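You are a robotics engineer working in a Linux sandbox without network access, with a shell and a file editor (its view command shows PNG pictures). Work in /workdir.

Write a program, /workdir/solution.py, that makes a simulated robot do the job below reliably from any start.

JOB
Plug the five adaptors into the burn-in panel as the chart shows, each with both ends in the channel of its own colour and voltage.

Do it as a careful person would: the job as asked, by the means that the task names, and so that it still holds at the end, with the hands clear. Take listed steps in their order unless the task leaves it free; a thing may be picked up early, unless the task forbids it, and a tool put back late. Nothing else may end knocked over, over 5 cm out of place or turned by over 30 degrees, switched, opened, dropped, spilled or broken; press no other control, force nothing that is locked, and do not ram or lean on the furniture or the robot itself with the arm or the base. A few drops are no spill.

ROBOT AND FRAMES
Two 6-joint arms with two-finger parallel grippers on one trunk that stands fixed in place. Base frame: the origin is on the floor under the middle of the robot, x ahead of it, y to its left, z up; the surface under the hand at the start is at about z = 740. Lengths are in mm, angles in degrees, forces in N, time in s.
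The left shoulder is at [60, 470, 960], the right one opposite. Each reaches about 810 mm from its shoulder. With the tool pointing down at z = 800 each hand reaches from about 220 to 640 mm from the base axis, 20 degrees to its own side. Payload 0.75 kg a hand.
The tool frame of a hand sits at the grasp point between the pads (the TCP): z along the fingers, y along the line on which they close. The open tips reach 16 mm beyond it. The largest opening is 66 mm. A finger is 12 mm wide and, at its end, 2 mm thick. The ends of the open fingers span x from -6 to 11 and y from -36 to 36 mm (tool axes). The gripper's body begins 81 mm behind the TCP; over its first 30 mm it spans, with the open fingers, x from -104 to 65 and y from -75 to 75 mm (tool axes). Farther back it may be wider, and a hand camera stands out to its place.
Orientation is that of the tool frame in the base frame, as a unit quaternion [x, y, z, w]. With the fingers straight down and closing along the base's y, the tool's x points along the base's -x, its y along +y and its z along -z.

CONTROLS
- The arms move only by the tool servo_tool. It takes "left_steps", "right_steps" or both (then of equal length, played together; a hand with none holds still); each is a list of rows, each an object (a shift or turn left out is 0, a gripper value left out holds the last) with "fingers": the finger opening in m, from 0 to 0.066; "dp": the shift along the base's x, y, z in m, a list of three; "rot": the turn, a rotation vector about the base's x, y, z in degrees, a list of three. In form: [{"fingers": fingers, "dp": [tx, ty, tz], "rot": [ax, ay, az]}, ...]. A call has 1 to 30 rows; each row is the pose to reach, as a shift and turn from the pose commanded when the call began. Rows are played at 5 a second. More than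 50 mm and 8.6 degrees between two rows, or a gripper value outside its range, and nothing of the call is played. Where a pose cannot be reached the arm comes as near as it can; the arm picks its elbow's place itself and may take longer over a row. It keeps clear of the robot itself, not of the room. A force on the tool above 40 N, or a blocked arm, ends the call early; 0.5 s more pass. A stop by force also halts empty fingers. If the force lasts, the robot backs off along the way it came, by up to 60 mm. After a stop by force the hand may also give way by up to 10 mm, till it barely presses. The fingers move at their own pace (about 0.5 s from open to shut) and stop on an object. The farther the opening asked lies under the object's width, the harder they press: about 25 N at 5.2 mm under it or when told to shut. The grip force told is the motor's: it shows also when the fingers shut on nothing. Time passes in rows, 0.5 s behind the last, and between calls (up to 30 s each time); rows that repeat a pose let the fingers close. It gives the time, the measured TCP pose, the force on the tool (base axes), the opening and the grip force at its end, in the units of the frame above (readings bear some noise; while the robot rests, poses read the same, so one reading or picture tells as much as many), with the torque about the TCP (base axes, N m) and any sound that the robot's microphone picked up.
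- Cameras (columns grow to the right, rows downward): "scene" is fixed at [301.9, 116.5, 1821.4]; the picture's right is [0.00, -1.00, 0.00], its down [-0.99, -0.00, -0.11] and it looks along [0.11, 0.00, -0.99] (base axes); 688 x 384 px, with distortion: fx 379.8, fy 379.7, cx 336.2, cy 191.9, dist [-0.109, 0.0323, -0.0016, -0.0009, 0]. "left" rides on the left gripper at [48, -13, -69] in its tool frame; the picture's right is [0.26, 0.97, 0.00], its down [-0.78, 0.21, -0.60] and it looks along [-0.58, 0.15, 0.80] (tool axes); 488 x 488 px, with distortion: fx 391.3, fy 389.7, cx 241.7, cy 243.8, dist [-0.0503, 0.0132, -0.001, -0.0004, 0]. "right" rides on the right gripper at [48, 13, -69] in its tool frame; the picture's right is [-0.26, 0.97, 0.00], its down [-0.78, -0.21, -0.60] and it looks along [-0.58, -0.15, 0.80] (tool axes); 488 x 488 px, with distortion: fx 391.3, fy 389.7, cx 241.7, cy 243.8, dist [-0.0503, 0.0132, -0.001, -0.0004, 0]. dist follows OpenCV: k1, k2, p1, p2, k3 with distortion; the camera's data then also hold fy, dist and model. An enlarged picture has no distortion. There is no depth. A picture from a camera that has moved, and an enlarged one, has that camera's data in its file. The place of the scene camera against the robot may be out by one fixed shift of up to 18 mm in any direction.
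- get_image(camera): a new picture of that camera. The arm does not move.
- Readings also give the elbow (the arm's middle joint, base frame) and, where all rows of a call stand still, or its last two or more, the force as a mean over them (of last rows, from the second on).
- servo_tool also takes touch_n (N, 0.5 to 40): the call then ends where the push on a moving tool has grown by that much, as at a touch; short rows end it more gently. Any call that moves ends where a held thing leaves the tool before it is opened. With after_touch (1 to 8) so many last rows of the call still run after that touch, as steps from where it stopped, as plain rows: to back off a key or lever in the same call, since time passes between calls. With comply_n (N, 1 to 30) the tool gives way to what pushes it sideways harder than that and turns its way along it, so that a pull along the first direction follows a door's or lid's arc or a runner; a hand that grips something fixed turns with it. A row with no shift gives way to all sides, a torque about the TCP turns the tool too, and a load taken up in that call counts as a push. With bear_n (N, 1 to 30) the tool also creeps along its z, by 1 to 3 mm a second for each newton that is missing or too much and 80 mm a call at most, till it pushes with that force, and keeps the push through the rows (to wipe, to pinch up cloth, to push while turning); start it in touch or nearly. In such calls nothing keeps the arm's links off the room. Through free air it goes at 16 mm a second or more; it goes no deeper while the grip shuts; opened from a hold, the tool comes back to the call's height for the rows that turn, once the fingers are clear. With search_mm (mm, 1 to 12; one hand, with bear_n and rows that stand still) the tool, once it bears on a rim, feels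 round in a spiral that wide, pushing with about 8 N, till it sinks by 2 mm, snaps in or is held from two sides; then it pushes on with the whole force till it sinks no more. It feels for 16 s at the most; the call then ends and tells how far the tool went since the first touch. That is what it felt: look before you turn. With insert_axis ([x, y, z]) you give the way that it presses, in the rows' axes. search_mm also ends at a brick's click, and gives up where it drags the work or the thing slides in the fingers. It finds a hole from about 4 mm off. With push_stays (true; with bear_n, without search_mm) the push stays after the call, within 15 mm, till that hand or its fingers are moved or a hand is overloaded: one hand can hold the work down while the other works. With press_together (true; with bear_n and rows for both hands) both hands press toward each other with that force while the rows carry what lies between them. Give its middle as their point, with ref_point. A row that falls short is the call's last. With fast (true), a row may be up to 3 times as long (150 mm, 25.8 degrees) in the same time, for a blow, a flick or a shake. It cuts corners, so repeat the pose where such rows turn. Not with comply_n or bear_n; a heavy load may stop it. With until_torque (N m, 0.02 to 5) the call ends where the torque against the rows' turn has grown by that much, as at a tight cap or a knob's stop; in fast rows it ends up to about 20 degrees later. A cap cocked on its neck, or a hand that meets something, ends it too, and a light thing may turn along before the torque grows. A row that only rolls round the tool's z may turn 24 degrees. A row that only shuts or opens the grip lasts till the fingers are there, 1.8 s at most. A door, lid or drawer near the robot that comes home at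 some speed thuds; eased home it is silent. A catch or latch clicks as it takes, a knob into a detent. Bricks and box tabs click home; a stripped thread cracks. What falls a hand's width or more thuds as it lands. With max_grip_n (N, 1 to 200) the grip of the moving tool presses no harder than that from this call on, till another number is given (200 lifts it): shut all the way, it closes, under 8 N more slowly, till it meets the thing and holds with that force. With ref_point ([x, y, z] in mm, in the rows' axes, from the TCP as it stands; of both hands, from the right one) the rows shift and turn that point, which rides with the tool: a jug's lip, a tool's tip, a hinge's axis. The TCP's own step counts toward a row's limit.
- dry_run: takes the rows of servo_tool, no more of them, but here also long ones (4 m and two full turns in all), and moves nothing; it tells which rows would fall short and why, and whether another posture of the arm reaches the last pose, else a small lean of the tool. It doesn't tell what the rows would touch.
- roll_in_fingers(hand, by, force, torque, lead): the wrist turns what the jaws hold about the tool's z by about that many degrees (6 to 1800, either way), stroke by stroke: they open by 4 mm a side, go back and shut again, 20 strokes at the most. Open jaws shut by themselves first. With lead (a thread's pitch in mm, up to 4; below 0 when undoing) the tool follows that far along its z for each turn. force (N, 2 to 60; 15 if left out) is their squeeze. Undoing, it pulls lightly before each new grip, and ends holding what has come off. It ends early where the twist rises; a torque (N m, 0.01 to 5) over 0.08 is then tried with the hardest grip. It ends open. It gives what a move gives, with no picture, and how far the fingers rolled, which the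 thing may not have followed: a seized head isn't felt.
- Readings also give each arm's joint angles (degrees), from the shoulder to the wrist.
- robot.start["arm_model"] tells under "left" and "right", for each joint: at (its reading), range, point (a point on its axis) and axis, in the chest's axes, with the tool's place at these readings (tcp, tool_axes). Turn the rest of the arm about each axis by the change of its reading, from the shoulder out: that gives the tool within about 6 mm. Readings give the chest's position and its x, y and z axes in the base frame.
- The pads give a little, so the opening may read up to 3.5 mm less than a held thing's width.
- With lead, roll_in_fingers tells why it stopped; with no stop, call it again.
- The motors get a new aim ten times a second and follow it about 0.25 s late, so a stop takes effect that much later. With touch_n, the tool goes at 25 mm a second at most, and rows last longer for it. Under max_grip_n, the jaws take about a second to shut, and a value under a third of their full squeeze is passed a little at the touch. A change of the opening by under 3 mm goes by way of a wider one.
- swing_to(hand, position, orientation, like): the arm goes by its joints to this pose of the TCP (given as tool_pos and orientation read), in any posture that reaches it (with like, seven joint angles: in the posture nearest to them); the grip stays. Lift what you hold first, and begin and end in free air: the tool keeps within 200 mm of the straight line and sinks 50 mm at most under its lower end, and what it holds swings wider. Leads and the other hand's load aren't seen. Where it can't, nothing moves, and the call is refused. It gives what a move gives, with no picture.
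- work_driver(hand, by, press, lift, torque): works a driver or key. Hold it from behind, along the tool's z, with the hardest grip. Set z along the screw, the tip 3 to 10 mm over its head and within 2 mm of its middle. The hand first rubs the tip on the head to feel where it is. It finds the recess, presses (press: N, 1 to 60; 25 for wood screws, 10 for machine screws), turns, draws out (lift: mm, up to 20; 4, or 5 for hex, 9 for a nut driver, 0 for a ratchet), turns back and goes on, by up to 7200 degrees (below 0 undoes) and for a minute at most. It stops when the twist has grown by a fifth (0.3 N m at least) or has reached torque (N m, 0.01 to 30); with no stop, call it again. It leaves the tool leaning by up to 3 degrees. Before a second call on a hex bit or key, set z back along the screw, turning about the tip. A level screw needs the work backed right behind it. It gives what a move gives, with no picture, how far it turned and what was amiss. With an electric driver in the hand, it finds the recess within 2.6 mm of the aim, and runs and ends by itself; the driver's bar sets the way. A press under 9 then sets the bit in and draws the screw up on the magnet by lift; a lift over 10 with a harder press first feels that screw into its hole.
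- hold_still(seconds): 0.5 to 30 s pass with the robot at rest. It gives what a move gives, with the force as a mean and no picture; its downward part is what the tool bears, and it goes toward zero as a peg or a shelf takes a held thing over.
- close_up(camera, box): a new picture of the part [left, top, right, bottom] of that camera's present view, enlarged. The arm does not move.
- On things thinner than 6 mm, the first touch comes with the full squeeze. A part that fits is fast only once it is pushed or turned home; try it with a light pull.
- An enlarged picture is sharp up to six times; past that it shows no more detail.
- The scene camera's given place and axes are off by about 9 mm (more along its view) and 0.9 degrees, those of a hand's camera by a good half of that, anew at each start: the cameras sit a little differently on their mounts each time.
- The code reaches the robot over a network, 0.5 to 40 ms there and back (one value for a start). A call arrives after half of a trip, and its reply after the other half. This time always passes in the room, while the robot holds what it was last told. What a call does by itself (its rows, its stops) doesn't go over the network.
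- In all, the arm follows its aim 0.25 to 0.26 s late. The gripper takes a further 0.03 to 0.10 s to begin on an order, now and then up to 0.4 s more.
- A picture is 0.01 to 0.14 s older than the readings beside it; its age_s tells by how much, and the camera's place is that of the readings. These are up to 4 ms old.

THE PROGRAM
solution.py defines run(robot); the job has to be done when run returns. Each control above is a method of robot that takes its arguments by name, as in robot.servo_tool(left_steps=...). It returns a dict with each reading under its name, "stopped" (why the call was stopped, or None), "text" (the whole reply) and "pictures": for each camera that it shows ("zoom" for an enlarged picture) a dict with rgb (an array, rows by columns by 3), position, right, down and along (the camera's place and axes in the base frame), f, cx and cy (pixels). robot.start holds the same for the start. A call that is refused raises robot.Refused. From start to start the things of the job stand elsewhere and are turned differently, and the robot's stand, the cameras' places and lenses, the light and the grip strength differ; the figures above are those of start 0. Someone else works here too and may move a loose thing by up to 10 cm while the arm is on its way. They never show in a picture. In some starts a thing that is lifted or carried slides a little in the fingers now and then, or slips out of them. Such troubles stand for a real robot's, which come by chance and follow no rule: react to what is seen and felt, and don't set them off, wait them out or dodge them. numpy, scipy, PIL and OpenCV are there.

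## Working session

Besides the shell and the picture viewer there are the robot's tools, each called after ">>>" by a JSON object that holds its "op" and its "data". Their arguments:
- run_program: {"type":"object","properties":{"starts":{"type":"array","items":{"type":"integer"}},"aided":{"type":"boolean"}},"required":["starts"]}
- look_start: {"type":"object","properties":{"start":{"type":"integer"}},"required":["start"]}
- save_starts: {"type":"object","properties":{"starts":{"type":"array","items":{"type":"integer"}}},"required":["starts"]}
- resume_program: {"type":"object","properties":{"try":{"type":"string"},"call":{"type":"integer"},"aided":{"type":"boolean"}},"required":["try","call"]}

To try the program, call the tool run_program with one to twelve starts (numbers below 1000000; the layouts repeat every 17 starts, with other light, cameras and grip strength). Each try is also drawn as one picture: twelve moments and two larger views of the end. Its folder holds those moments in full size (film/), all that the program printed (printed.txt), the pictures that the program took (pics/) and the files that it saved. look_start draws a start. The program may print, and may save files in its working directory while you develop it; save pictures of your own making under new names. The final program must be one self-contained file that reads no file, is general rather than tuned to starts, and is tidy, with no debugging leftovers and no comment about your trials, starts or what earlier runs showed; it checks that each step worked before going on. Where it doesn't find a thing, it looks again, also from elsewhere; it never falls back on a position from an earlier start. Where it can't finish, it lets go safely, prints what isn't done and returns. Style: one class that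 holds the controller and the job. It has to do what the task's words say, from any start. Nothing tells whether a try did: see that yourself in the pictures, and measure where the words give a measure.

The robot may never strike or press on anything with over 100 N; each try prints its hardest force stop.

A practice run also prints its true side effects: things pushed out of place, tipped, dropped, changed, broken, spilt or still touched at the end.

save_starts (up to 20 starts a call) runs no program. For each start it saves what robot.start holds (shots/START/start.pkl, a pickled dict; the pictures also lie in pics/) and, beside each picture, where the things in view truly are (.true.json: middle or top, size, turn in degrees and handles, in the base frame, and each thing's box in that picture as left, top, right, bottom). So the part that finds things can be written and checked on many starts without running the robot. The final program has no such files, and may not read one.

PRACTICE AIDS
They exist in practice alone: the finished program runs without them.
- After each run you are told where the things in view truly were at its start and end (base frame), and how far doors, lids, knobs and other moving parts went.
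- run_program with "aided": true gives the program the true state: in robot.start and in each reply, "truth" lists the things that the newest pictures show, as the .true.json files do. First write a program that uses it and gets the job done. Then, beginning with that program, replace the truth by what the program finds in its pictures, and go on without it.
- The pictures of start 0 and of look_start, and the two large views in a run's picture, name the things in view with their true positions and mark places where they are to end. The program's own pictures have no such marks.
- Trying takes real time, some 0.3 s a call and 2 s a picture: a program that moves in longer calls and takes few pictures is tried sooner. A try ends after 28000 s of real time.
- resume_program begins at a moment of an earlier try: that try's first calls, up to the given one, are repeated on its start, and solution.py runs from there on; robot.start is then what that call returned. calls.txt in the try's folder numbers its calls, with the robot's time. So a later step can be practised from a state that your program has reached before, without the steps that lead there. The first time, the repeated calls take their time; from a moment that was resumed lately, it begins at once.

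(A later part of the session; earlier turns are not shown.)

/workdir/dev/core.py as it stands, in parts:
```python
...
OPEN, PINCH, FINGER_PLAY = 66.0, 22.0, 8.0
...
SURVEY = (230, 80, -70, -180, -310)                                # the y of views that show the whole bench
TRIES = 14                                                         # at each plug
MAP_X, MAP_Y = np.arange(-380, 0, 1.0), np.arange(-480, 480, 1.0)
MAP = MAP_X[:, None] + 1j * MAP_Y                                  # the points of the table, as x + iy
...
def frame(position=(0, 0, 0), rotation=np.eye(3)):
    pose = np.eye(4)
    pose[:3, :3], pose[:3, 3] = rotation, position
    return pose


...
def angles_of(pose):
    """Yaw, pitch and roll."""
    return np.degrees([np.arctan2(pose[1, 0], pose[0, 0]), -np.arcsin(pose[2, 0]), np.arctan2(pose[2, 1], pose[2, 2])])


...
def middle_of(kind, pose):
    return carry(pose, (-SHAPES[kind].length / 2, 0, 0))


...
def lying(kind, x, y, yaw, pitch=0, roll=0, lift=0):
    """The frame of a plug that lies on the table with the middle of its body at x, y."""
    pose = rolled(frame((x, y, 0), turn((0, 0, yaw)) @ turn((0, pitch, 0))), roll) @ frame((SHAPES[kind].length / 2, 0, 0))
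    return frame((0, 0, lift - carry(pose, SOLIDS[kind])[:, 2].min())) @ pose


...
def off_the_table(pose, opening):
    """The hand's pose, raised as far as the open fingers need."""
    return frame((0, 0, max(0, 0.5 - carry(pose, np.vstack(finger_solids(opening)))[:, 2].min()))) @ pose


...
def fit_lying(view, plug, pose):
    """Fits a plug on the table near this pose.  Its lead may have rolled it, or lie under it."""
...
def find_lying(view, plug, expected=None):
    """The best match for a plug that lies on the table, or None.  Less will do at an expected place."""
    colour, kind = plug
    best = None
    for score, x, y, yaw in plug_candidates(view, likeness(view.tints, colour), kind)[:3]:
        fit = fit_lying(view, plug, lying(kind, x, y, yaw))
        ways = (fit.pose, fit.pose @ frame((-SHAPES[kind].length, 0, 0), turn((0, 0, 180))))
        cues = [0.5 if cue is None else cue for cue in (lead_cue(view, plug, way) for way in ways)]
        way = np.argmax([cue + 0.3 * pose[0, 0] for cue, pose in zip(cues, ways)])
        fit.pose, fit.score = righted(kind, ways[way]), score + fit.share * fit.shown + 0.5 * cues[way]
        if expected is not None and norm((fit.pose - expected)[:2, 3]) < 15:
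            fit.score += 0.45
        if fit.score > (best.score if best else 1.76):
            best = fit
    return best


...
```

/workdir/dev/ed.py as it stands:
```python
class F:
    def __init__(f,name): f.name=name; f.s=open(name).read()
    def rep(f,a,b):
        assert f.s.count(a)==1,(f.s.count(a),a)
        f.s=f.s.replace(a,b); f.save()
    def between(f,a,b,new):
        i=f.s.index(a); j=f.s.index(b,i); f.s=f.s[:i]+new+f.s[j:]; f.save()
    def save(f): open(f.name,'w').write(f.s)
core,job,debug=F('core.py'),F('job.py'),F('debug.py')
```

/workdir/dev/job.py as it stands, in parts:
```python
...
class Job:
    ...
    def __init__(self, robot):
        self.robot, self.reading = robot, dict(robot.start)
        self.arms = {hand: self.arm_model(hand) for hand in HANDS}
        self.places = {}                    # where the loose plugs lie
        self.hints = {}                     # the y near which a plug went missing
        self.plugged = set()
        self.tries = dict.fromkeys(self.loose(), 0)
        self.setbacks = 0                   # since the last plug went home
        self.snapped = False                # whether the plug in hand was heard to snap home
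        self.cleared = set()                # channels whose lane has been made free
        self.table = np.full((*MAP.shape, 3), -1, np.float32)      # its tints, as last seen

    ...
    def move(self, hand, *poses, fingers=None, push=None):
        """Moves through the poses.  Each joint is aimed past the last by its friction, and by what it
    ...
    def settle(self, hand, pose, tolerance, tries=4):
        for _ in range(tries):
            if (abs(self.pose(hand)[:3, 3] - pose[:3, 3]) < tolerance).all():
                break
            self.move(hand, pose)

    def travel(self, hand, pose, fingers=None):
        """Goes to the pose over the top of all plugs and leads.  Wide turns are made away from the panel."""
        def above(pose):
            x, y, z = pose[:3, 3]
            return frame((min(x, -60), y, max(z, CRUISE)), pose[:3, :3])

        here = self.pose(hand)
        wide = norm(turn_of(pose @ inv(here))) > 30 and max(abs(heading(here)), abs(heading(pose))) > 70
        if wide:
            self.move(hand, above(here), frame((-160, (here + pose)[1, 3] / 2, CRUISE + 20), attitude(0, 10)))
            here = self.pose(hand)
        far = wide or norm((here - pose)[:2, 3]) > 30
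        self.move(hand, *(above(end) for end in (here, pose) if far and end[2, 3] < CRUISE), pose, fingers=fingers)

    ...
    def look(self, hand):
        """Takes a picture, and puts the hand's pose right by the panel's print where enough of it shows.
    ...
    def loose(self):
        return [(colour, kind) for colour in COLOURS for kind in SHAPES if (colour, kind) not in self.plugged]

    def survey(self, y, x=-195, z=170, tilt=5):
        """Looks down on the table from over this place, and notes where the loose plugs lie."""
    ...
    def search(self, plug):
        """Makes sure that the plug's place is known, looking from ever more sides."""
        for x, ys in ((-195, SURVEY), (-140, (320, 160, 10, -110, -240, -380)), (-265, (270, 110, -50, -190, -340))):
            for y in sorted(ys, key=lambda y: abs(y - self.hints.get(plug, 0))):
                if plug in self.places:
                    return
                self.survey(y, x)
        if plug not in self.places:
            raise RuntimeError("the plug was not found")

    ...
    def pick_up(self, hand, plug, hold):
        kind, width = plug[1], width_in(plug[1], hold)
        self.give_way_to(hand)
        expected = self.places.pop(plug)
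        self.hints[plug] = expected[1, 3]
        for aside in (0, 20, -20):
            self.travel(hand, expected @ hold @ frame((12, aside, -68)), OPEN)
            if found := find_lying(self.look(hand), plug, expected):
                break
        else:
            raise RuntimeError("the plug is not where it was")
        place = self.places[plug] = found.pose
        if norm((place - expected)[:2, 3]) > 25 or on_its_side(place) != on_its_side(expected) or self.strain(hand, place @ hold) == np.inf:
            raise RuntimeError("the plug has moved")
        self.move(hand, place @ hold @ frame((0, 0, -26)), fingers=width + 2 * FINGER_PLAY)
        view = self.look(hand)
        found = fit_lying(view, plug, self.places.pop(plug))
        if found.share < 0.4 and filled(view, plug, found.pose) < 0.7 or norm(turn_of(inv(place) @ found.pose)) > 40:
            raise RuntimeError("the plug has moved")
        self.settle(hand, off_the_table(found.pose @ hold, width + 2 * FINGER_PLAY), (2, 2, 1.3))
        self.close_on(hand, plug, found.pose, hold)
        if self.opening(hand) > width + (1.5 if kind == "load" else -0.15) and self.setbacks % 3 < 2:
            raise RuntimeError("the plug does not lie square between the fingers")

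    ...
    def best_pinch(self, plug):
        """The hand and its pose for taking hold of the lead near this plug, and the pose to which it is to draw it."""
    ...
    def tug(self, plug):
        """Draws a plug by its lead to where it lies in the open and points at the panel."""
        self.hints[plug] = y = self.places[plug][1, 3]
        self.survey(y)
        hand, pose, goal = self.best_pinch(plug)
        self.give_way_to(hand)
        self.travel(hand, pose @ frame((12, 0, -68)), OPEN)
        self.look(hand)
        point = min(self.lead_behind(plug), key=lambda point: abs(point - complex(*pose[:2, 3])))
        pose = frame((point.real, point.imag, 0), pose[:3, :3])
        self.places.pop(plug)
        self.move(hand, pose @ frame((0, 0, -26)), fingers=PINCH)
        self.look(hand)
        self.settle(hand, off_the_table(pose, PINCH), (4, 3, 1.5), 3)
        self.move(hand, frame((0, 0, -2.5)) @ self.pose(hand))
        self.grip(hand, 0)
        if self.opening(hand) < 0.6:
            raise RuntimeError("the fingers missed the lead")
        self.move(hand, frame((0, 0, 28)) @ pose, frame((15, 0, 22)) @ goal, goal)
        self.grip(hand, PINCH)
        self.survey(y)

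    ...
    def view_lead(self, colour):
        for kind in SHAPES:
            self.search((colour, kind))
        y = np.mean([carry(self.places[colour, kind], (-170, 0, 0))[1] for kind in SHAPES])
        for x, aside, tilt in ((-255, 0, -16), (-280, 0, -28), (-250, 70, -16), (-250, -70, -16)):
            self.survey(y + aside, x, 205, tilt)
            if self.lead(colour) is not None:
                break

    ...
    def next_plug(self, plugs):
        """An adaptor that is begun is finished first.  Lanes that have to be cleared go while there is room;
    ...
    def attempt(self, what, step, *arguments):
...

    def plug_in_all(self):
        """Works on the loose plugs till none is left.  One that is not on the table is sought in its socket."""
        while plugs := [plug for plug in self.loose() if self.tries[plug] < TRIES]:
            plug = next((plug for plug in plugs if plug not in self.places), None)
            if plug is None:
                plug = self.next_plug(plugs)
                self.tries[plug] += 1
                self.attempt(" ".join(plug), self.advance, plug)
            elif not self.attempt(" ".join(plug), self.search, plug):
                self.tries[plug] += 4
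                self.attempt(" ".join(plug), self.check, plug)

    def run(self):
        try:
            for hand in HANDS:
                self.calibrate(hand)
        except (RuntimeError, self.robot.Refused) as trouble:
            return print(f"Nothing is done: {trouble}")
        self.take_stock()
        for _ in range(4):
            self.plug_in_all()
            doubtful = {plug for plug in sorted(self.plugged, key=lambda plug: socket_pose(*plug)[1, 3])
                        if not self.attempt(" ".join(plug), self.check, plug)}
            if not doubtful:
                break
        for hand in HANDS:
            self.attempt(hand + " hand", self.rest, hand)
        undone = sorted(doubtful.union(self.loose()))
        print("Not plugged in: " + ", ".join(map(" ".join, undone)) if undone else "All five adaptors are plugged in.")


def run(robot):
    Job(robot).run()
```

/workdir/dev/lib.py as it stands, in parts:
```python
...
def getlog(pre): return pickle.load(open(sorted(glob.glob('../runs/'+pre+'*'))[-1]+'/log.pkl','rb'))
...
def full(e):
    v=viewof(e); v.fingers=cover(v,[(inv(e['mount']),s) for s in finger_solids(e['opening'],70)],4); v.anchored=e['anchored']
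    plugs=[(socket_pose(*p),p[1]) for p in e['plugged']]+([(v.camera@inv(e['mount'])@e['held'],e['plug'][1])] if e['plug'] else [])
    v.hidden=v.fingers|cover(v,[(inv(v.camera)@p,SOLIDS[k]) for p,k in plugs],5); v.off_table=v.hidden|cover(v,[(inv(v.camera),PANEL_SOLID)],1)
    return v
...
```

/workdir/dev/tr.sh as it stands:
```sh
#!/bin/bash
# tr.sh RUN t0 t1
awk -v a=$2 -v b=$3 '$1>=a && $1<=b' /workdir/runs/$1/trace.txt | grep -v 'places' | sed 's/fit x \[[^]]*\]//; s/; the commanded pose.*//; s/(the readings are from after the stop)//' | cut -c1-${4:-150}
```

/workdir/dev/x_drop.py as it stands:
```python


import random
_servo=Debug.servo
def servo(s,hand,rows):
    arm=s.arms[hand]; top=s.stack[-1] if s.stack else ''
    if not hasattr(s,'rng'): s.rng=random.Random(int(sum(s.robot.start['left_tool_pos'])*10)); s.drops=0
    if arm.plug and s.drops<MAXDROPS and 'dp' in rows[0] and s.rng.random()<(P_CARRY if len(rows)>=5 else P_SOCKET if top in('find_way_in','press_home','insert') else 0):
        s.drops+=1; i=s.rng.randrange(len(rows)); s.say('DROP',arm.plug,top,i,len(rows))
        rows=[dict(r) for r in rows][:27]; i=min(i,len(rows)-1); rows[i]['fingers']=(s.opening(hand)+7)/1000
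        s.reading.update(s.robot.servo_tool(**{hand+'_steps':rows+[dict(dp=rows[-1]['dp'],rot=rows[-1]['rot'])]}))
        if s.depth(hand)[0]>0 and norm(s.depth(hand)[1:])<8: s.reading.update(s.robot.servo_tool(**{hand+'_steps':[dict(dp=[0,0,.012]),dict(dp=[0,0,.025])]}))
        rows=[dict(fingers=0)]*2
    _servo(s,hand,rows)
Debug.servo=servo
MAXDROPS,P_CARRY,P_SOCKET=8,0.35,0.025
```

```bash
cd /workdir/dev; cp core.py core_v7.py; cp job.py job_v7.py; cat > e1.py <<'EOF'
from ed import *
core.rep('''TRIES = 14                                                         # at each plug
''','''ROUNDS, TRIES = 4, 6                                               # the tries are at each plug, in each round
''')
job.rep('''        self.setbacks = 0                   # since the last plug went home
''','''        self.failures = dict.fromkeys(self.loose(), 0)
        self.setbacks = 0                   # in the work now in hand
''')
job.rep('''        for x, ys in ((-195, SURVEY), (-140, (320, 160, 10, -110, -240, -380)), (-265, (270, 110, -50, -190, -340))):
            for y in sorted(ys, key=lambda y: abs(y - self.hints.get(plug, 0))):
                if plug in self.places:
                    return
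                self.survey(y, x)
''','''        for ys, view in ((SURVEY, ()), ((320, 160, 10, -110, -240, -380), (-140,)), ((290, 130, -30, -180, -330), BACK_VIEW),
                         ((270, 110, -50, -190, -340), (-265,))):
            for y in sorted(ys, key=lambda y: abs(y - self.hints.get(plug, 0))):
                if plug in self.places:
                    return
                self.survey(y, *view)
''')
core.rep('''ROUNDS, TRIES''','''BACK_VIEW = (-255, 205, -16)                                       # x, z and tilt of a view of its near half
ROUNDS, TRIES''')
job.rep('''        self.hints[plug] = y = self.places[plug][1, 3]
        self.survey(y)
        hand, pose, goal = self.best_pinch(plug)
''','''        x, y, _ = self.places[plug][:3, 3]
        self.hints[plug] = y
        self.survey(y, *(BACK_VIEW if x < -170 else ()))
        hand, pose, goal = self.best_pinch(plug)
''')
job.rep('''        pose = frame((point.real, point.imag, 0), pose[:3, :3])
        self.places.pop(plug)
        self.move(hand, pose @ frame((0, 0, -26)), fingers=PINCH)
        self.look(hand)
        self.settle(hand, off_the_table(pose, PINCH), (4, 3, 1.5), 3)
        self.move(hand, frame((0, 0, -2.5)) @ self.pose(hand))
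''','''        self.places.pop(plug)
        if abs(point - complex(*pose[:2, 3])) > 14:
            raise RuntimeError("the lead is not where it was")
        pose = frame((point.real, point.imag, 0), pose[:3, :3])
        self.move(hand, pose @ frame((0, 0, -26)), fingers=PINCH)
        self.look(hand)
        self.come_down(hand, off_the_table(pose, PINCH), (4, 3, 1.5))
        self.move(hand, frame((0, 0, -2.5)) @ self.pose(hand))
''')
job.rep('''    def travel(self, hand''','''    def come_down(self, hand, pose, tolerance):
        """Lowers the fingers to the table, but does not press on what they may land on."""
        self.move(hand, pose)
        if self.pose(hand)[2, 3] > pose[2, 3] + 9:
            raise RuntimeError("something is in the way of the fingers")
        self.settle(hand, pose, tolerance, 3)

    def travel(self, hand''')
job.rep('''        self.settle(hand, off_the_table(found.pose @ hold, width + 2 * FINGER_PLAY), (2, 2, 1.3))
''','''        self.come_down(hand, off_the_table(found.pose @ hold, width + 2 * FINGER_PLAY), (2, 2, 1.3))
''')
job.rep('''        for x, aside, tilt in ((-255, 0, -16), (-280, 0, -28), (-250, 70, -16), (-250, -70, -16)):
            self.survey(y + aside, x, 205, tilt)
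''','''        for aside, view in ((0, BACK_VIEW), (0, (-280, 205, -28)), (70, BACK_VIEW), (-70, BACK_VIEW)):
            self.survey(y + aside, *view)
''')
job.between('''    def plug_in_all(self):''','''    def run(self):''','''    def plug_in_all(self, tries):
        """Works on each loose plug till it has had so many tries.  One that is not on the table is sought in its socket."""
        while plugs := [plug for plug in self.loose() if self.tries[plug] < tries]:
            plug = next((plug for plug in plugs if plug not in self.places), None)
            if plug is None:
                plug = self.next_plug(plugs)
                self.tries[plug] += 1
                self.setbacks = self.failures[plug]
                self.attempt(" ".join(plug), self.advance, plug)
                self.failures[plug] = self.setbacks
            elif not self.attempt(" ".join(plug), self.search, plug):
                self.tries[plug] += TRIES
                self.attempt(" ".join(plug), self.check, plug)

''')
job.rep('''        for _ in range(4):
            self.plug_in_all()
''','''        for rounds in range(1, ROUNDS + 1):
            self.plug_in_all(rounds * TRIES)
''')
job.rep('''            if not doubtful:
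                break
''','''            if not doubtful and not self.loose():
                break
''')
EOF
python e1.py && cat core.py job.py debug.py x_drop.py > ../solution.py && python lint.py
# how far above its goal did the hand stop after the first descent in earlier runs?
cat > t9.py <<'EOF'
import pickle,glob,numpy as np
import re
for d in sorted(glob.glob('/workdir/runs/02[2-9]_*'))[:0]: pass
out=[]
for d in sorted(glob.glob('/workdir/runs/02[1-9]_*/trace.txt')):
    for l in open(d):
        if 'MISS' in l:
            m=re.findall(r'\[([^\]]*)\]',l)
            g=np.array(m[0].split(),float); e=np.array(m[1].split(),float)
            if g[2]<14: out.append((e[2],d.split('/')[3],l[:110].strip()))
out.sort(reverse=True)
print(len(out))
for o in out[:25]: print(o)
EOF
python t9.py
```

```text
undefined {'EXPERIMENT'}
no attr set()
unused {'npic', '_'}
54
(np.float64(23.7), '029_start1006', '265   MISS left [-140.   -87.9    1.7] [  4.7 -10.8  23.7] [-2.2 -1.5 -0.1] [56.6, 46.9, 0.0, 72.7, -16.4, 5')
(np.float64(23.0), '029_start1006', '265   MISS left [-140.   -87.9    1.7] [  5.5 -11.5  23. ] [-2.4 -1.7 -0.2] [56.5, 46.9, 0.0, 72.7, -16.6, 5')
(np.float64(17.3), '029_start1001', '72    MISS left [-146.5  -80.8    4. ] [-2.1 -4.1 17.3] [-0.4 -0.7 -0.2] [57.0, 55.5, 0.0, 55.5, -13.6, 76.')
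(np.float64(16.5), '029_start1001', '84    MISS left [-146.1  -81.3    4.1] [-1.7 -2.7 16.5] [-0.2 -0.9 -0.2] [56.9, 56.2, 0.0, 54.3, -13.5, 77.')
(np.float64(11.7), '029_start1003', '598   MISS right [-100.  -207.7    0.9] [ 3.4  4.4 11.7] [ 0.8 -1.1 -0.6] [46.0, 50.6, 0.0, 65.9, -0.6, 59.4')
(np.float64(11.7), '029_start1003', '597   MISS right [-100.  -207.7    0.9] [ 3.6  5.  11.7] [ 1.2 -1.3 -0.5] [46.0, 50.3, 0.0, 66.4, -0.4, 58.7')
(np.float64(11.5), '029_start1003', '598   MISS right [-100.  -207.7    0.9] [ 3.7  5.1 11.5] [ 1.1 -1.3 -0.5] [46.0, 50.4, 0.0, 66.2, -0.5, 58.9')
(np.float64(11.3), '028_start1009', '361    MISS left [-101.5 -129.5    3.4] [ 0.5 -3.4 11.3] [-1.  -0.6  0.2] [58.4, 52.6, 0.0, 66.2, -27.4, 44.')
(np.float64(10.7), '029_start1005', '561    MISS left [ -95.  -158.4    4. ] [ 1.6 -2.7 10.7] [-0.7 -0.1 -0.6] [57.9, 55.7, 0.0, 60.7, -24.0, 42.')
(np.float64(7.8), '021_start38', '96    MISS right [-194.3 -148.5    3.9] [-1.3  2.3  7.8] [ 0.6 -0.4 -0.1] [68.2, 52.5, 0.0, 67.1, -30.5, 64')
(np.float64(5.3), '022_start55', '454    MISS left [-113.1 -139.5    8.2] [ 2.7 -4.5  5.3] [-0.6 -0.3 -0.1] [58.6, 57.0, 0.0, 57.8, -26.7, 56.')
(np.float64(2.4), '029_start1005', '316    MISS right [-94.6 -55.2   8.1] [-4.4  5.   2.4] [ 0.5 -0.3  0.6] [58.7, 58.0, 0.0, 58.6, -20.1, 32.1,')
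(np.float64(2.4), '028_start1027', '282    MISS left [ -75.1 -102.9    7.3] [-3.7 -5.7  2.4] [-0.4 -0.3 -0.5] [55.7, 57.7, 0.0, 57.1, -29.4, 56.')
(np.float64(2.3), '028_start1027', '281    MISS left [ -75.1 -102.9    7.3] [-3.7 -6.2  2.3] [-0.2 -0.3 -1.1] [55.7, 57.7, 0.0, 57.1, -29.5, 56.')
(np.float64(2.2), '029_start1005', '317    MISS right [-94.6 -55.2   8.1] [-4.   4.5  2.2] [ 0.4 -0.   0.6] [58.6, 58.0, 0.0, 58.6, -19.7, 32.2,')
(np.float64(1.8), '029_start1005', '317    MISS right [-94.6 -55.2   8.1] [-3.6  4.5  1.8] [ 0.4 -0.   0.6] [58.5, 58.0, 0.0, 58.6, -19.6, 32.2,')
(np.float64(0.8), '022_start57', '142    MISS left [-117.5 -180.2    8.6] [-4.4 -4.3  0.8] [-0.2 -0.1 -0.3] [64.6, 65.5, 0.0, 42.1, -30.4, 61.')
(np.float64(0.6), '022_start52', '406    MISS right [-109.8 -138.1    8.4] [-5.4  3.4  0.6] [0.  0.2 0.3] [58.5, 54.6, 0.0, 62.0, -23.2, 52.9,')
(np.float64(0.6), '022_start52', '405    MISS right [-109.8 -138.1    8.4] [-5.6  3.4  0.6] [-0.2 -0.   0.5] [58.7, 54.6, 0.0, 62.0, -23.5, 52')
(np.float64(0.5), '028_start1064', '368    MISS right [-112.9 -118.8   12.2] [-4.4  4.2  0.5] [-0.1  0.1  0.3] [61.2, 56.6, 0.0, 58.6, -29.8, 54')
(np.float64(0.3), '022_start61', '466    MISS right [-110.3 -126.7    7.9] [-4.9  3.6  0.3] [-0.   0.1  0.2] [58.8, 57.0, 0.0, 57.1, -22.3, 56')
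(np.float64(-0.3), '028_start1027', '280    MISS left [ -75.1 -102.9   13.3] [-4.4 -6.2 -0.3] [ 0.1 -0.2 -0.9] [55.8, 57.6, 0.0, 56.7, -29.3, 57.')
(np.float64(-0.3), '021_start46', '357    MISS right [ -85.5 -136.6    3.4] [ 3.3 -5.1 -0.3] [-0.5  0.4 -0.3] [56.9, 56.3, 0.0, 60.6, -26.9, 48')
(np.float64(-0.9), '029_start1064', '152   MISS right [-251.2 -135.1    8. ] [ 0.8 -3.  -0.9] [-3.  -0.3  0.3] [64.5, 51.0, 0.0, 66.6, -3.4, 68.6')
(np.float64(-1.2), '021_start38', '287    MISS left [-108.7   -8.7    3.9] [-5.5  2.1 -1.2] [ 0.4  0.9 -0.3] [43.1, 36.9, 0.0, 100.9, -9.6, 22.')
```

```bash
cd /workdir/dev; ./tr.sh 028_start1009 350 385 170; echo; ./tr.sh 021_start38 88 104 170; echo; ./tr.sh 022_start55 446 460 170
```

```text
  351     . 8 [19.2 -0.2  0.8] [-15.7, 7.8, 4.0]
  352     . 11 [19.7 -0.1  0.3] [-16.9, 7.0, 4.2]
  353     . 14 [19.7 -0.1  0.3] [-12.7, 2.7, 3.0]
  354     . 1 [19.5 -0.2  0.2] [-1.2, 0.5, 0.4]
  356   confirm left black mains
  356     look 73 l 115 0.97  [-56.3  29.  108.7] d [-0.8 -0.2 -0.2] [-0.1 -0.  -1. ]
  356    measure_gap -> -0.6
  356  plug_in black load
  356   pick_up left black load 27
  359    look 74 l 292 1.0  [-142.4 -130.3   55.6] d [ 1.4  1.2 -0.2] [1.2 0.2 0.3]
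  359    found  n 28 share 0.62 shown 1.00 (-88 -131 6 y-11) score 2.33
  360    MISS left [-113.5 -126.1   27.2] [ -2.4   8.2 -17.1] [1.  1.1 0.8] [59.3, 49.8, 0.0, 73.1, -31.2, 42.0, 63.8]
  360    look 75 l 93 0.92  [-114.5 -118.6   10.2] d [ 1.4 -0.7  0.1] [-0.9 -0.4  0.8]
  361    MISS left [-101.5 -129.5    3.4] [ 0.5 -3.4 11.3] [-1.  -0.6  0.2] [58.4, 52.6, 0.0, 66.2, -27.4, 44.6, 59.0]
  363    grip 11.5 [-13.    0.   -1.7]
  363   insert left
  366     look 76 l 54 0.95  [-48.2 -31.1  83.5] d [-2.7  0.3 -0.5] [ 0.2 -0.2 -0.7]
  366    held [-14.6   0.   -1.4] (-34 -31 85 y-1)
  368     look 77 l 41 1.0  [-32.7 -29.6  52.1] d [ 0.4 -0.2  0.3] [-0.1  0.3 -0.1]
  368    held [-15.4  -0.2  -0.2] (-17 -29 52 y-0)
  369     . None [-4.6  0.5 -0.8] [-5.4, 5.3, 0.9]
  369     . None [-3.1 -2.  -0.1] [-6.5, 4.9, 1.4]
  370     . 0 [-0.1 -2.8 -0.3] [-5.4, 6.0, 1.1]
  371     . 1.5 [ 2.2 -0.1 -0.8] [5.9, -8.2, -4.0]
  372     . 3 [ 2.1 -0.1 -0.7] [-5.8, 4.4, -4.0]
  373     . 5 [2.4 0.  0.2] [-10.4, 5.6, -5.1]
  374     . 8 [2.7 0.1 0.5] [-9.1, 6.1, -5.9]
  374    find_way_in -> False
  375     . 0 [-5.5 -1.2 -0.3] [6.2, -6.3, -2.0]
  376     . None [-2.8 -0.7  0.1] [-5.8, 5.3, 0.1]
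  376     . 0 [-0.2  0.  -0.2] [-5.8, 4.4, 1.6]
  377     . 1.5 [ 1.8 -0.5  0.1] [-6.9, 6.3, 1.2]
  378     . 3 [ 3.5 -0.3  0.1] [-7.8, 6.7, 1.1]
  379     . 5 [ 4.8 -0.1  0.1] [-10.3, 6.2, 1.6]
  379    find_way_in -> True
  380     HEARD snap
  380     . 10 [ 9.9 -0.1 -0.1] [-15.3, 9.2, 0.1]
  380     . 1 [ 9.9 -0.1 -0.1] [-4.3, 3.1, 0.7]
  384     . 8 [11.1 -0.3  0.4] [-14.8, 8.6, 2.0]
  384     . 11 [11.2 -0.2  0.4] [-19.4, 11.3, 2.3]
  385     . 14 [11.2 -0.2  0.3] [-23.2, 14.2, 2.8]

   93    MISS right [-226.9 -129.4   61.1] [  2.   -5.6 -11.5] [-1.8  0.3  0.3] [71.3, 51.7, 0.0, 60.5, -26.6, 76.0, 100.8]
   93    look 24 r 221 0.99  [-226.5 -134.1   48.4] d [-1.6  0.8 -1.2] [-1.5  2.5  0.7]
   93    found  n 47 share 0.89 shown 1.00 (-181 -154 7 y-27) score 2.50 [0.75, 0.89, 1.0, 0.83, 0.0]
   95    look 25 r 107 1.0  [-203.9 -145.6   26.1] d [-0.9 -1.8 -0.1] [-0.1 -0.3 -0.2]
   96    MISS right [-194.3 -148.5    3.9] [-1.3  2.3  7.8] [ 0.6 -0.4 -0.1] [68.2, 52.5, 0.0, 67.1, -30.5, 64.3, 104.9]
   99    grip 11.3 [-15.3   0.   -2.1]
   99   insert right
  102     look 26 r 99 0.99  [ -48.1 -273.6   79.8] d [2.9 0.7 1.1] [ 2.5 -1.6 -0.7]
  102    measure_hold ->  n 41 share 0.82 shown 0.62 (-32 -274 82 y-0)
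  104     look 27 r 66 0.97  [ -34.1 -278.8   52.6] d [ 0.1 -0.   0. ] [-0.1 -0.2 -0.2]
  104    measure_hold ->  n 46 share 0.90 shown 0.65 (-17 -279 54 y0)

  447    MISS right [-200. -420.  190.] [-2.1  2.4  7.2] [ 0.7 -0.1 -0.7] [34.5, -1.7, 0.0, 112.3, -1.7, 67.5, 31.0]
  450    MISS left [-154.9 -139.3   63.3] [ -1.2   9.1 -11.6] [ 1.8 -0.2 -0.4] [62.5, 46.9, 0.0, 69.7, -26.8, 57.9, 78.6]
  450    look 88 l 267 1.0  [-160.3 -132.8   50.9] d [-4.2 -2.6 -0.7] [-1.1  1.  -0.1]
  450    found  n 83 share 0.94 shown 1.00 (-91 -139 12 y-0) score 2.67
  452    look 89 l 146 1.0  [-123.  -137.8   26.3] d [ 0.3 -0.2  0. ] [ 0.2 -0.1  0.2]
  454    MISS left [-113.1 -139.5    8.2] [ 2.7 -4.5  5.3] [-0.6 -0.3 -0.1] [58.6, 57.0, 0.0, 57.8, -26.7, 56.6, 75.1]
  456    grip 31.0 [-23.3   0.   -4.6]
  456   insert left
  459     look 90 l 79 0.99  [-60.9 -94.   75.3] d [2.5 1.3 0.8] [ 0.5 -0.6  0.2]
  459    held [-23.2   0.   -4.5] (-38 -94 80 y-0)
  460     look 91 l 64 1.0  [-45.4 -91.6  48.4] d [-0.1  0.2  0.2] [ 0.   0.3 -0.3]
  460    held [-23.1   0.   -4.5] (-22 -91 53 y0)
```

```bash
cd /workdir/dev; cat > e2.py <<'EOF'
from ed import *
job.rep('''        self.move(hand, pose)
        if self.pose(hand)[2, 3] > pose[2, 3] + 9:
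            raise RuntimeError("something is in the way of the fingers")
        self.settle(hand, pose, tolerance, 3)
''','''        for most in (15, 9, 9, 9):
            self.settle(hand, pose, tolerance, 1)
            if self.pose(hand)[2, 3] > pose[2, 3] + most:
                raise RuntimeError("something is in the way of the fingers")
''')
EOF
python e2.py && cat core.py job.py debug.py x_drop.py > ../solution.py && python lint.py; ./tr.sh 029_start1001 66 92 170; ./tr.sh 029_start1002 0 2000 130 | grep -n -B3 -A3 "has moved" | head -70
```

```text
undefined {'EXPERIMENT'}
no attr set()
unused {'_', 'npic'}
   68    look 14 l 356 0.94  [-153.2 -108.7   66.4] d [ 0.7 -1.9  1.2] [-0.6  0.2 -0.1]
   68    found  n 31 share 0.78 shown 1.00 (-141 -69 7 y65) score 2.46
   70    look 15 l 105 0.85  [-150.2  -84.4   22.7] d [ 0.5  0.2 -1.7] [0.2 0.2 0.2]
   72    MISS left [-146.5  -80.8    4. ] [-2.1 -4.1 17.3] [-0.4 -0.7 -0.2] [57.0, 55.5, 0.0, 55.5, -13.6, 76.5, 122.8]
   72    TROUBLE stopped in row 1 (left hand): the force on the tool passed its limit at 40 N 
   72   recover 
   74   survey -70 -195
   76    look 16 l 358 1.0  [-191.5  -70.8  171.9] d [-0.2  0.1 -0.1] [-0.2 -0.8  0.2]
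   76   free_spot -> (-244 -61 6 y51)
   76   pick_up left black load 15
   81    MISS left [-157.1 -108.6   66.8] [ 0.5  6.2 -0.8] [ 1.3 -0.2 -0.9] [58.5, 56.9, 0.0, 44.0, -12.6, 88.5, 122.8]
   81    look 17 l 335 0.94  [-157.  -102.6   68.7] d [-0.5 -0.2  2.7] [-0.8  0.2 -0.3]
   81    found  n 31 share 0.76 shown 1.00 (-141 -69 7 y66) score 2.49
   83    look 18 l 104 0.85  [-148.9  -83.2   22.1] d [ 0.7  0.1 -3.3] [-0.   0.1  0. ]
   84    MISS left [-146.1  -81.3    4.1] [-1.7 -2.7 16.5] [-0.2 -0.9 -0.2] [56.9, 56.2, 0.0, 54.3, -13.5, 77.9, 123.7]
   85    TROUBLE stopped in row 1 (left hand): the force on the tool passed its limit at 40 N 
   85   recover 
   87   TROUBLE the plug cannot be carried round the other
   87  recover 
   87  view_lead red
   87   survey 19.1 -255 205 -16
   90    MISS left [-255.    19.1  205. ] [ 4.6 -3.3 14.6] [-1.1  2.4  1.9] [46.7, 16.6, 0.0, 85.5, 14.1, 89.5, 43.7]
   90    look 19 l 378 1.0  [-250.    14.7  220.3] d [ 0.4 -1.   0.7] [ 0.1 -0.9  0.3]
   90   survey -70 -195
282-  328   pick_up left blue mains 15
283-  330    look 70 l 106 1.0  [-102.4  251.9   71.7] d [ 0.4 -4.2 -0.1] [-0.5 -1.1 -0.2]
284-  330    found  n 85 share 0.94 shown 1.00 (-54 277 17 y30 p-2 r90) score 2.59
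285:  330    TROUBLE the plug has moved
286-  330  recover 
287-  330  plug_in blue mains
288-  330   survey 276.6
--
292-  336    MISS left [-101.1  252.3   74.2] [-6.5  3.6 -4.9] [ 0.1  1.1 -0.1] [18.1, 13.9, 0.0, 122.6, -18.1, 32.5, 62.6]
293-  336    look 72 l 105 1.0  [-107.3  251.7   69.1] d [ 0.3 -4.1 -0.3] [-0.4 -1.1 -0.2]
294-  336    found  n 20 share 0.23 shown 1.00 (-49 285 12 y40) score 1.87
295:  336    TROUBLE the plug has moved
296-  336  recover 
297-  336  tug blue mains
298-  336   survey 284.6
--
312-  352   pick_up left blue mains 15
313-  355    look 78 l 107 1.0  [-103.1  253.3   74.4] d [ 0.3 -4.   0.2] [-0.4 -1.1 -0.3]
314-  355    found  n 85 share 0.94 shown 1.00 (-54 276 17 y28 p-2 r90) score 2.59
315:  355    TROUBLE the plug has moved
316-  355  recover 
317-  355  plug_in blue mains
318-  355   survey 276.3
--
431-  477   pick_up left white load 27
432-  479    look 103 l 188 0.98  [-101.1  133.6   57.6] d [-0.8 -1.6  0.8] [ 0.1  0.9 -1. ]
433-  479    found  n 39 share 0.78 shown 1.00 (-44 120 6 y-19) score 2.48
434:  479    TROUBLE the plug has moved
435-  479  recover 
436-  481  plug_in white load
437-  481   tug white load
```

```bash
cd /workdir/dev; cat lib.py offl.py | head -60; ./tr.sh 029_start1002 328 336 150
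```

```text
exec(open('core.py').read())
import pickle,glob
np.set_printoptions(suppress=True,precision=2,linewidth=220)
def getlog(pre): return pickle.load(open(sorted(glob.glob('../runs/'+pre+'*'))[-1]+'/log.pkl','rb'))
def viewof(e):
    v=make_view(dict(e['pic'],rgb=cv2.imdecode(e['pic']['rgb'],1))); v.camera=e['camera']; balance(v,e['grey']); return v
def draw(v,to_cam,solids,im=None,col=(255,0,255),s=1):
    im=cv2.resize((255*(v.rgb.clip(0,255)/255)**.6)[:,:,::-1].astype(np.uint8),None,fx=s,fy=s,interpolation=cv2.INTER_CUBIC) if im is None else im
    for sol in solids:
        for u in pixels(v,to_cam,outline(v,to_cam,sol,6)[0]): cv2.circle(im,tuple(int(round(a*s+(s-1)/2)) for a in u),1,col,-1)
    return im
import sys
def full(e):
    v=viewof(e); v.fingers=cover(v,[(inv(e['mount']),s) for s in finger_solids(e['opening'],70)],4); v.anchored=e['anchored']
    plugs=[(socket_pose(*p),p[1]) for p in e['plugged']]+([(v.camera@inv(e['mount'])@e['held'],e['plug'][1])] if e['plug'] else [])
    v.hidden=v.fingers|cover(v,[(inv(v.camera)@p,SOLIDS[k]) for p,k in plugs],5); v.off_table=v.hidden|cover(v,[(inv(v.camera),PANEL_SOLID)],1)
    return v
def crop(v,pose,kind,marks=None,size=400,solids=None,gamma=.6):
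    T=inv(v.camera)@pose; c=pixels(v,T,[-SHAPES[kind].length/2,0,0]); r=SHAPES[kind].length*1.05*v.lens[0,0]/norm(carry(T,[-SHAPES[kind].length/2,0,0])); s=size/2/r
    M=np.array([[-s,0,size/2+s*c[0]],[0,-s,size/2+s*c[1]]])
    im=cv2.warpAffine((255*(v.rgb.clip(0,255)/255)**gamma)[:,:,::-1].astype(np.uint8),M,(size,size),flags=cv2.INTER_CUBIC)
    for sol in solids or [SOLIDS[kind]]:
        for u in pixels(v,T,outline(v,T,sol,5)[0]): cv2.circle(im,tuple(int(round(a)) for a in M@np.r_[u,1]),1,(255,0,255),-1)
    if marks is not None:
        for u in marks: cv2.circle(im,tuple(int(round(a)) for a in M@np.r_[u,1]),1,(0,255,0),-1)
    return im
def sheet(ims,cols,name='a'):
    while len(ims)%cols: ims.append(ims[0]*0)
    cv2.imwrite(f'../v/{name}.png',np.vstack([np.hstack(ims[i:i+cols]) for i in range(0,len(ims),cols)]))
def cone(kind,r0,r1,l):
    a=np.arange(16)*np.pi/8
    return np.vstack([np.c_[0*a+x-SHAPES[kind].length,r*np.cos(a),r*np.sin(a)] for x,r in((0,r0),(-l,r1))])
exec(open('core.py').read()); exec(open('job.py').read())
import pickle,glob,json,time,sys
np.set_printoptions(suppress=True,precision=1,linewidth=220)
def truth(s):
    t=json.load(open(glob.glob(f'../shots/{s}/pics/*scene*.true.json')[0])); return t if isinstance(t,list) else t.get('things',t)
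class Fake:
    Refused=KeyError
    def __init__(r,s): r.start=pickle.load(open(f'../shots/{s}/start.pkl','rb'))
    def get_image(r,camera): return r.start
  328    look 69 l 179 1.0  [-196.   277.   170.9] d [-0.5  0.6  0.2] [ 0.1  0.3 -0.1]
  328   free_spot -> (-119 277 18 y0 p-0 r138)
  328   pick_up left blue mains 15
  330    look 70 l 106 1.0  [-102.4  251.9   71.7] d [ 0.4 -4.2 -0.1] [-0.5 -1.1 -0.2]
  330    found  n 85 share 0.94 shown 1.00 (-54 277 17 y30 p-2 r90) score 2.59
  330    TROUBLE the plug has moved
  330  recover 
  330  plug_in blue mains
  330   survey 276.6
  333    look 71 l 179 1.0  [-194.4  276.7  170.9] d [-0.5  4.  -0.1] [1.  0.6 0. ]
  333   free_spot -> (-119 277 18 y0 p-0 r42)
  333   pick_up left blue mains 15
  336    MISS left [-101.1  252.3   74.2] [-6.5  3.6 -4.9] [ 0.1  1.1 -0.1] [18.1, 13.9, 0.0, 122.6, -18.1, 32.5, 62.6]
  336    look 72 l 105 1.0  [-107.3  251.7   69.1] d [ 0.3 -4.1 -0.3] [-0.4 -1.1 -0.2]
  336    found  n 20 share 0.23 shown 1.00 (-49 285 12 y40) score 1.87
  336    TROUBLE the plug has moved
  336  recover 
  336  tug blue mains
  336   survey 284.6
```

```bash
cd /workdir/dev; cat > e3.py <<'EOF'
from ed import *
core.rep('''        fit = fit_lying(view, plug, lying(kind, x, y, yaw))
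        ways =''','''        fit = fit_lying(view, plug, lying(kind, x, y, yaw))
        if fit.share < 0.6 and expected is not None and norm(middle_of(kind, expected)[:2] - (x, y)) < 20:
            fit = max(fit, fit_lying(view, plug, expected), key=lambda fit: fit.share)
        ways =''')
EOF
python e3.py; cat > t10.py <<'EOF'
exec(open('lib.py').read())
L=getlog('029_start1002'); plug=('blue','mains')
for i in (69,70,71,72):
    e=L[i]; v=full(e); exp=L[71]['places'].get(plug)
    for ex in (None,exp):
        f=find_lying(v,plug,ex)
        print(i, None if f is None else (f.pose[:3,3],angles_of(f.pose),round(f.share,2),round(f.score,2)))
EOF
python t10.py
```

```text
69 (array([-54.18, 277.33,  17.51]), array([30.35, -2.11, 87.97]), 0.91, np.float64(2.13))
69 (array([-54.18, 277.33,  17.51]), array([30.35, -2.11, 87.97]), 0.91, np.float64(2.58))
70 (array([-54.47, 276.63,  16.79]), array([30.38, -1.61, 89.57]), 0.94, np.float64(2.14))
70 (array([-54.47, 276.63,  16.79]), array([30.38, -1.61, 89.57]), 0.94, np.float64(2.59))
71 (array([-54.21, 277.22,  17.42]), array([30.05, -1.89, 88.15]), 0.94, np.float64(2.15))
71 (array([-54.21, 277.22,  17.42]), array([30.05, -1.89, 88.15]), 0.94, np.float64(2.6))
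72 None
72 (array([-54.51, 276.74,  16.77]), array([30.35, -1.85, 89.59]), 0.94, np.float64(2.58))
```

```bash
cd /workdir/dev; cat core.py job.py debug.py x_drop.py > ../solution.py && python lint.py
```

```text
undefined {'EXPERIMENT'}
no attr set()
unused {'_', 'npic'}
```

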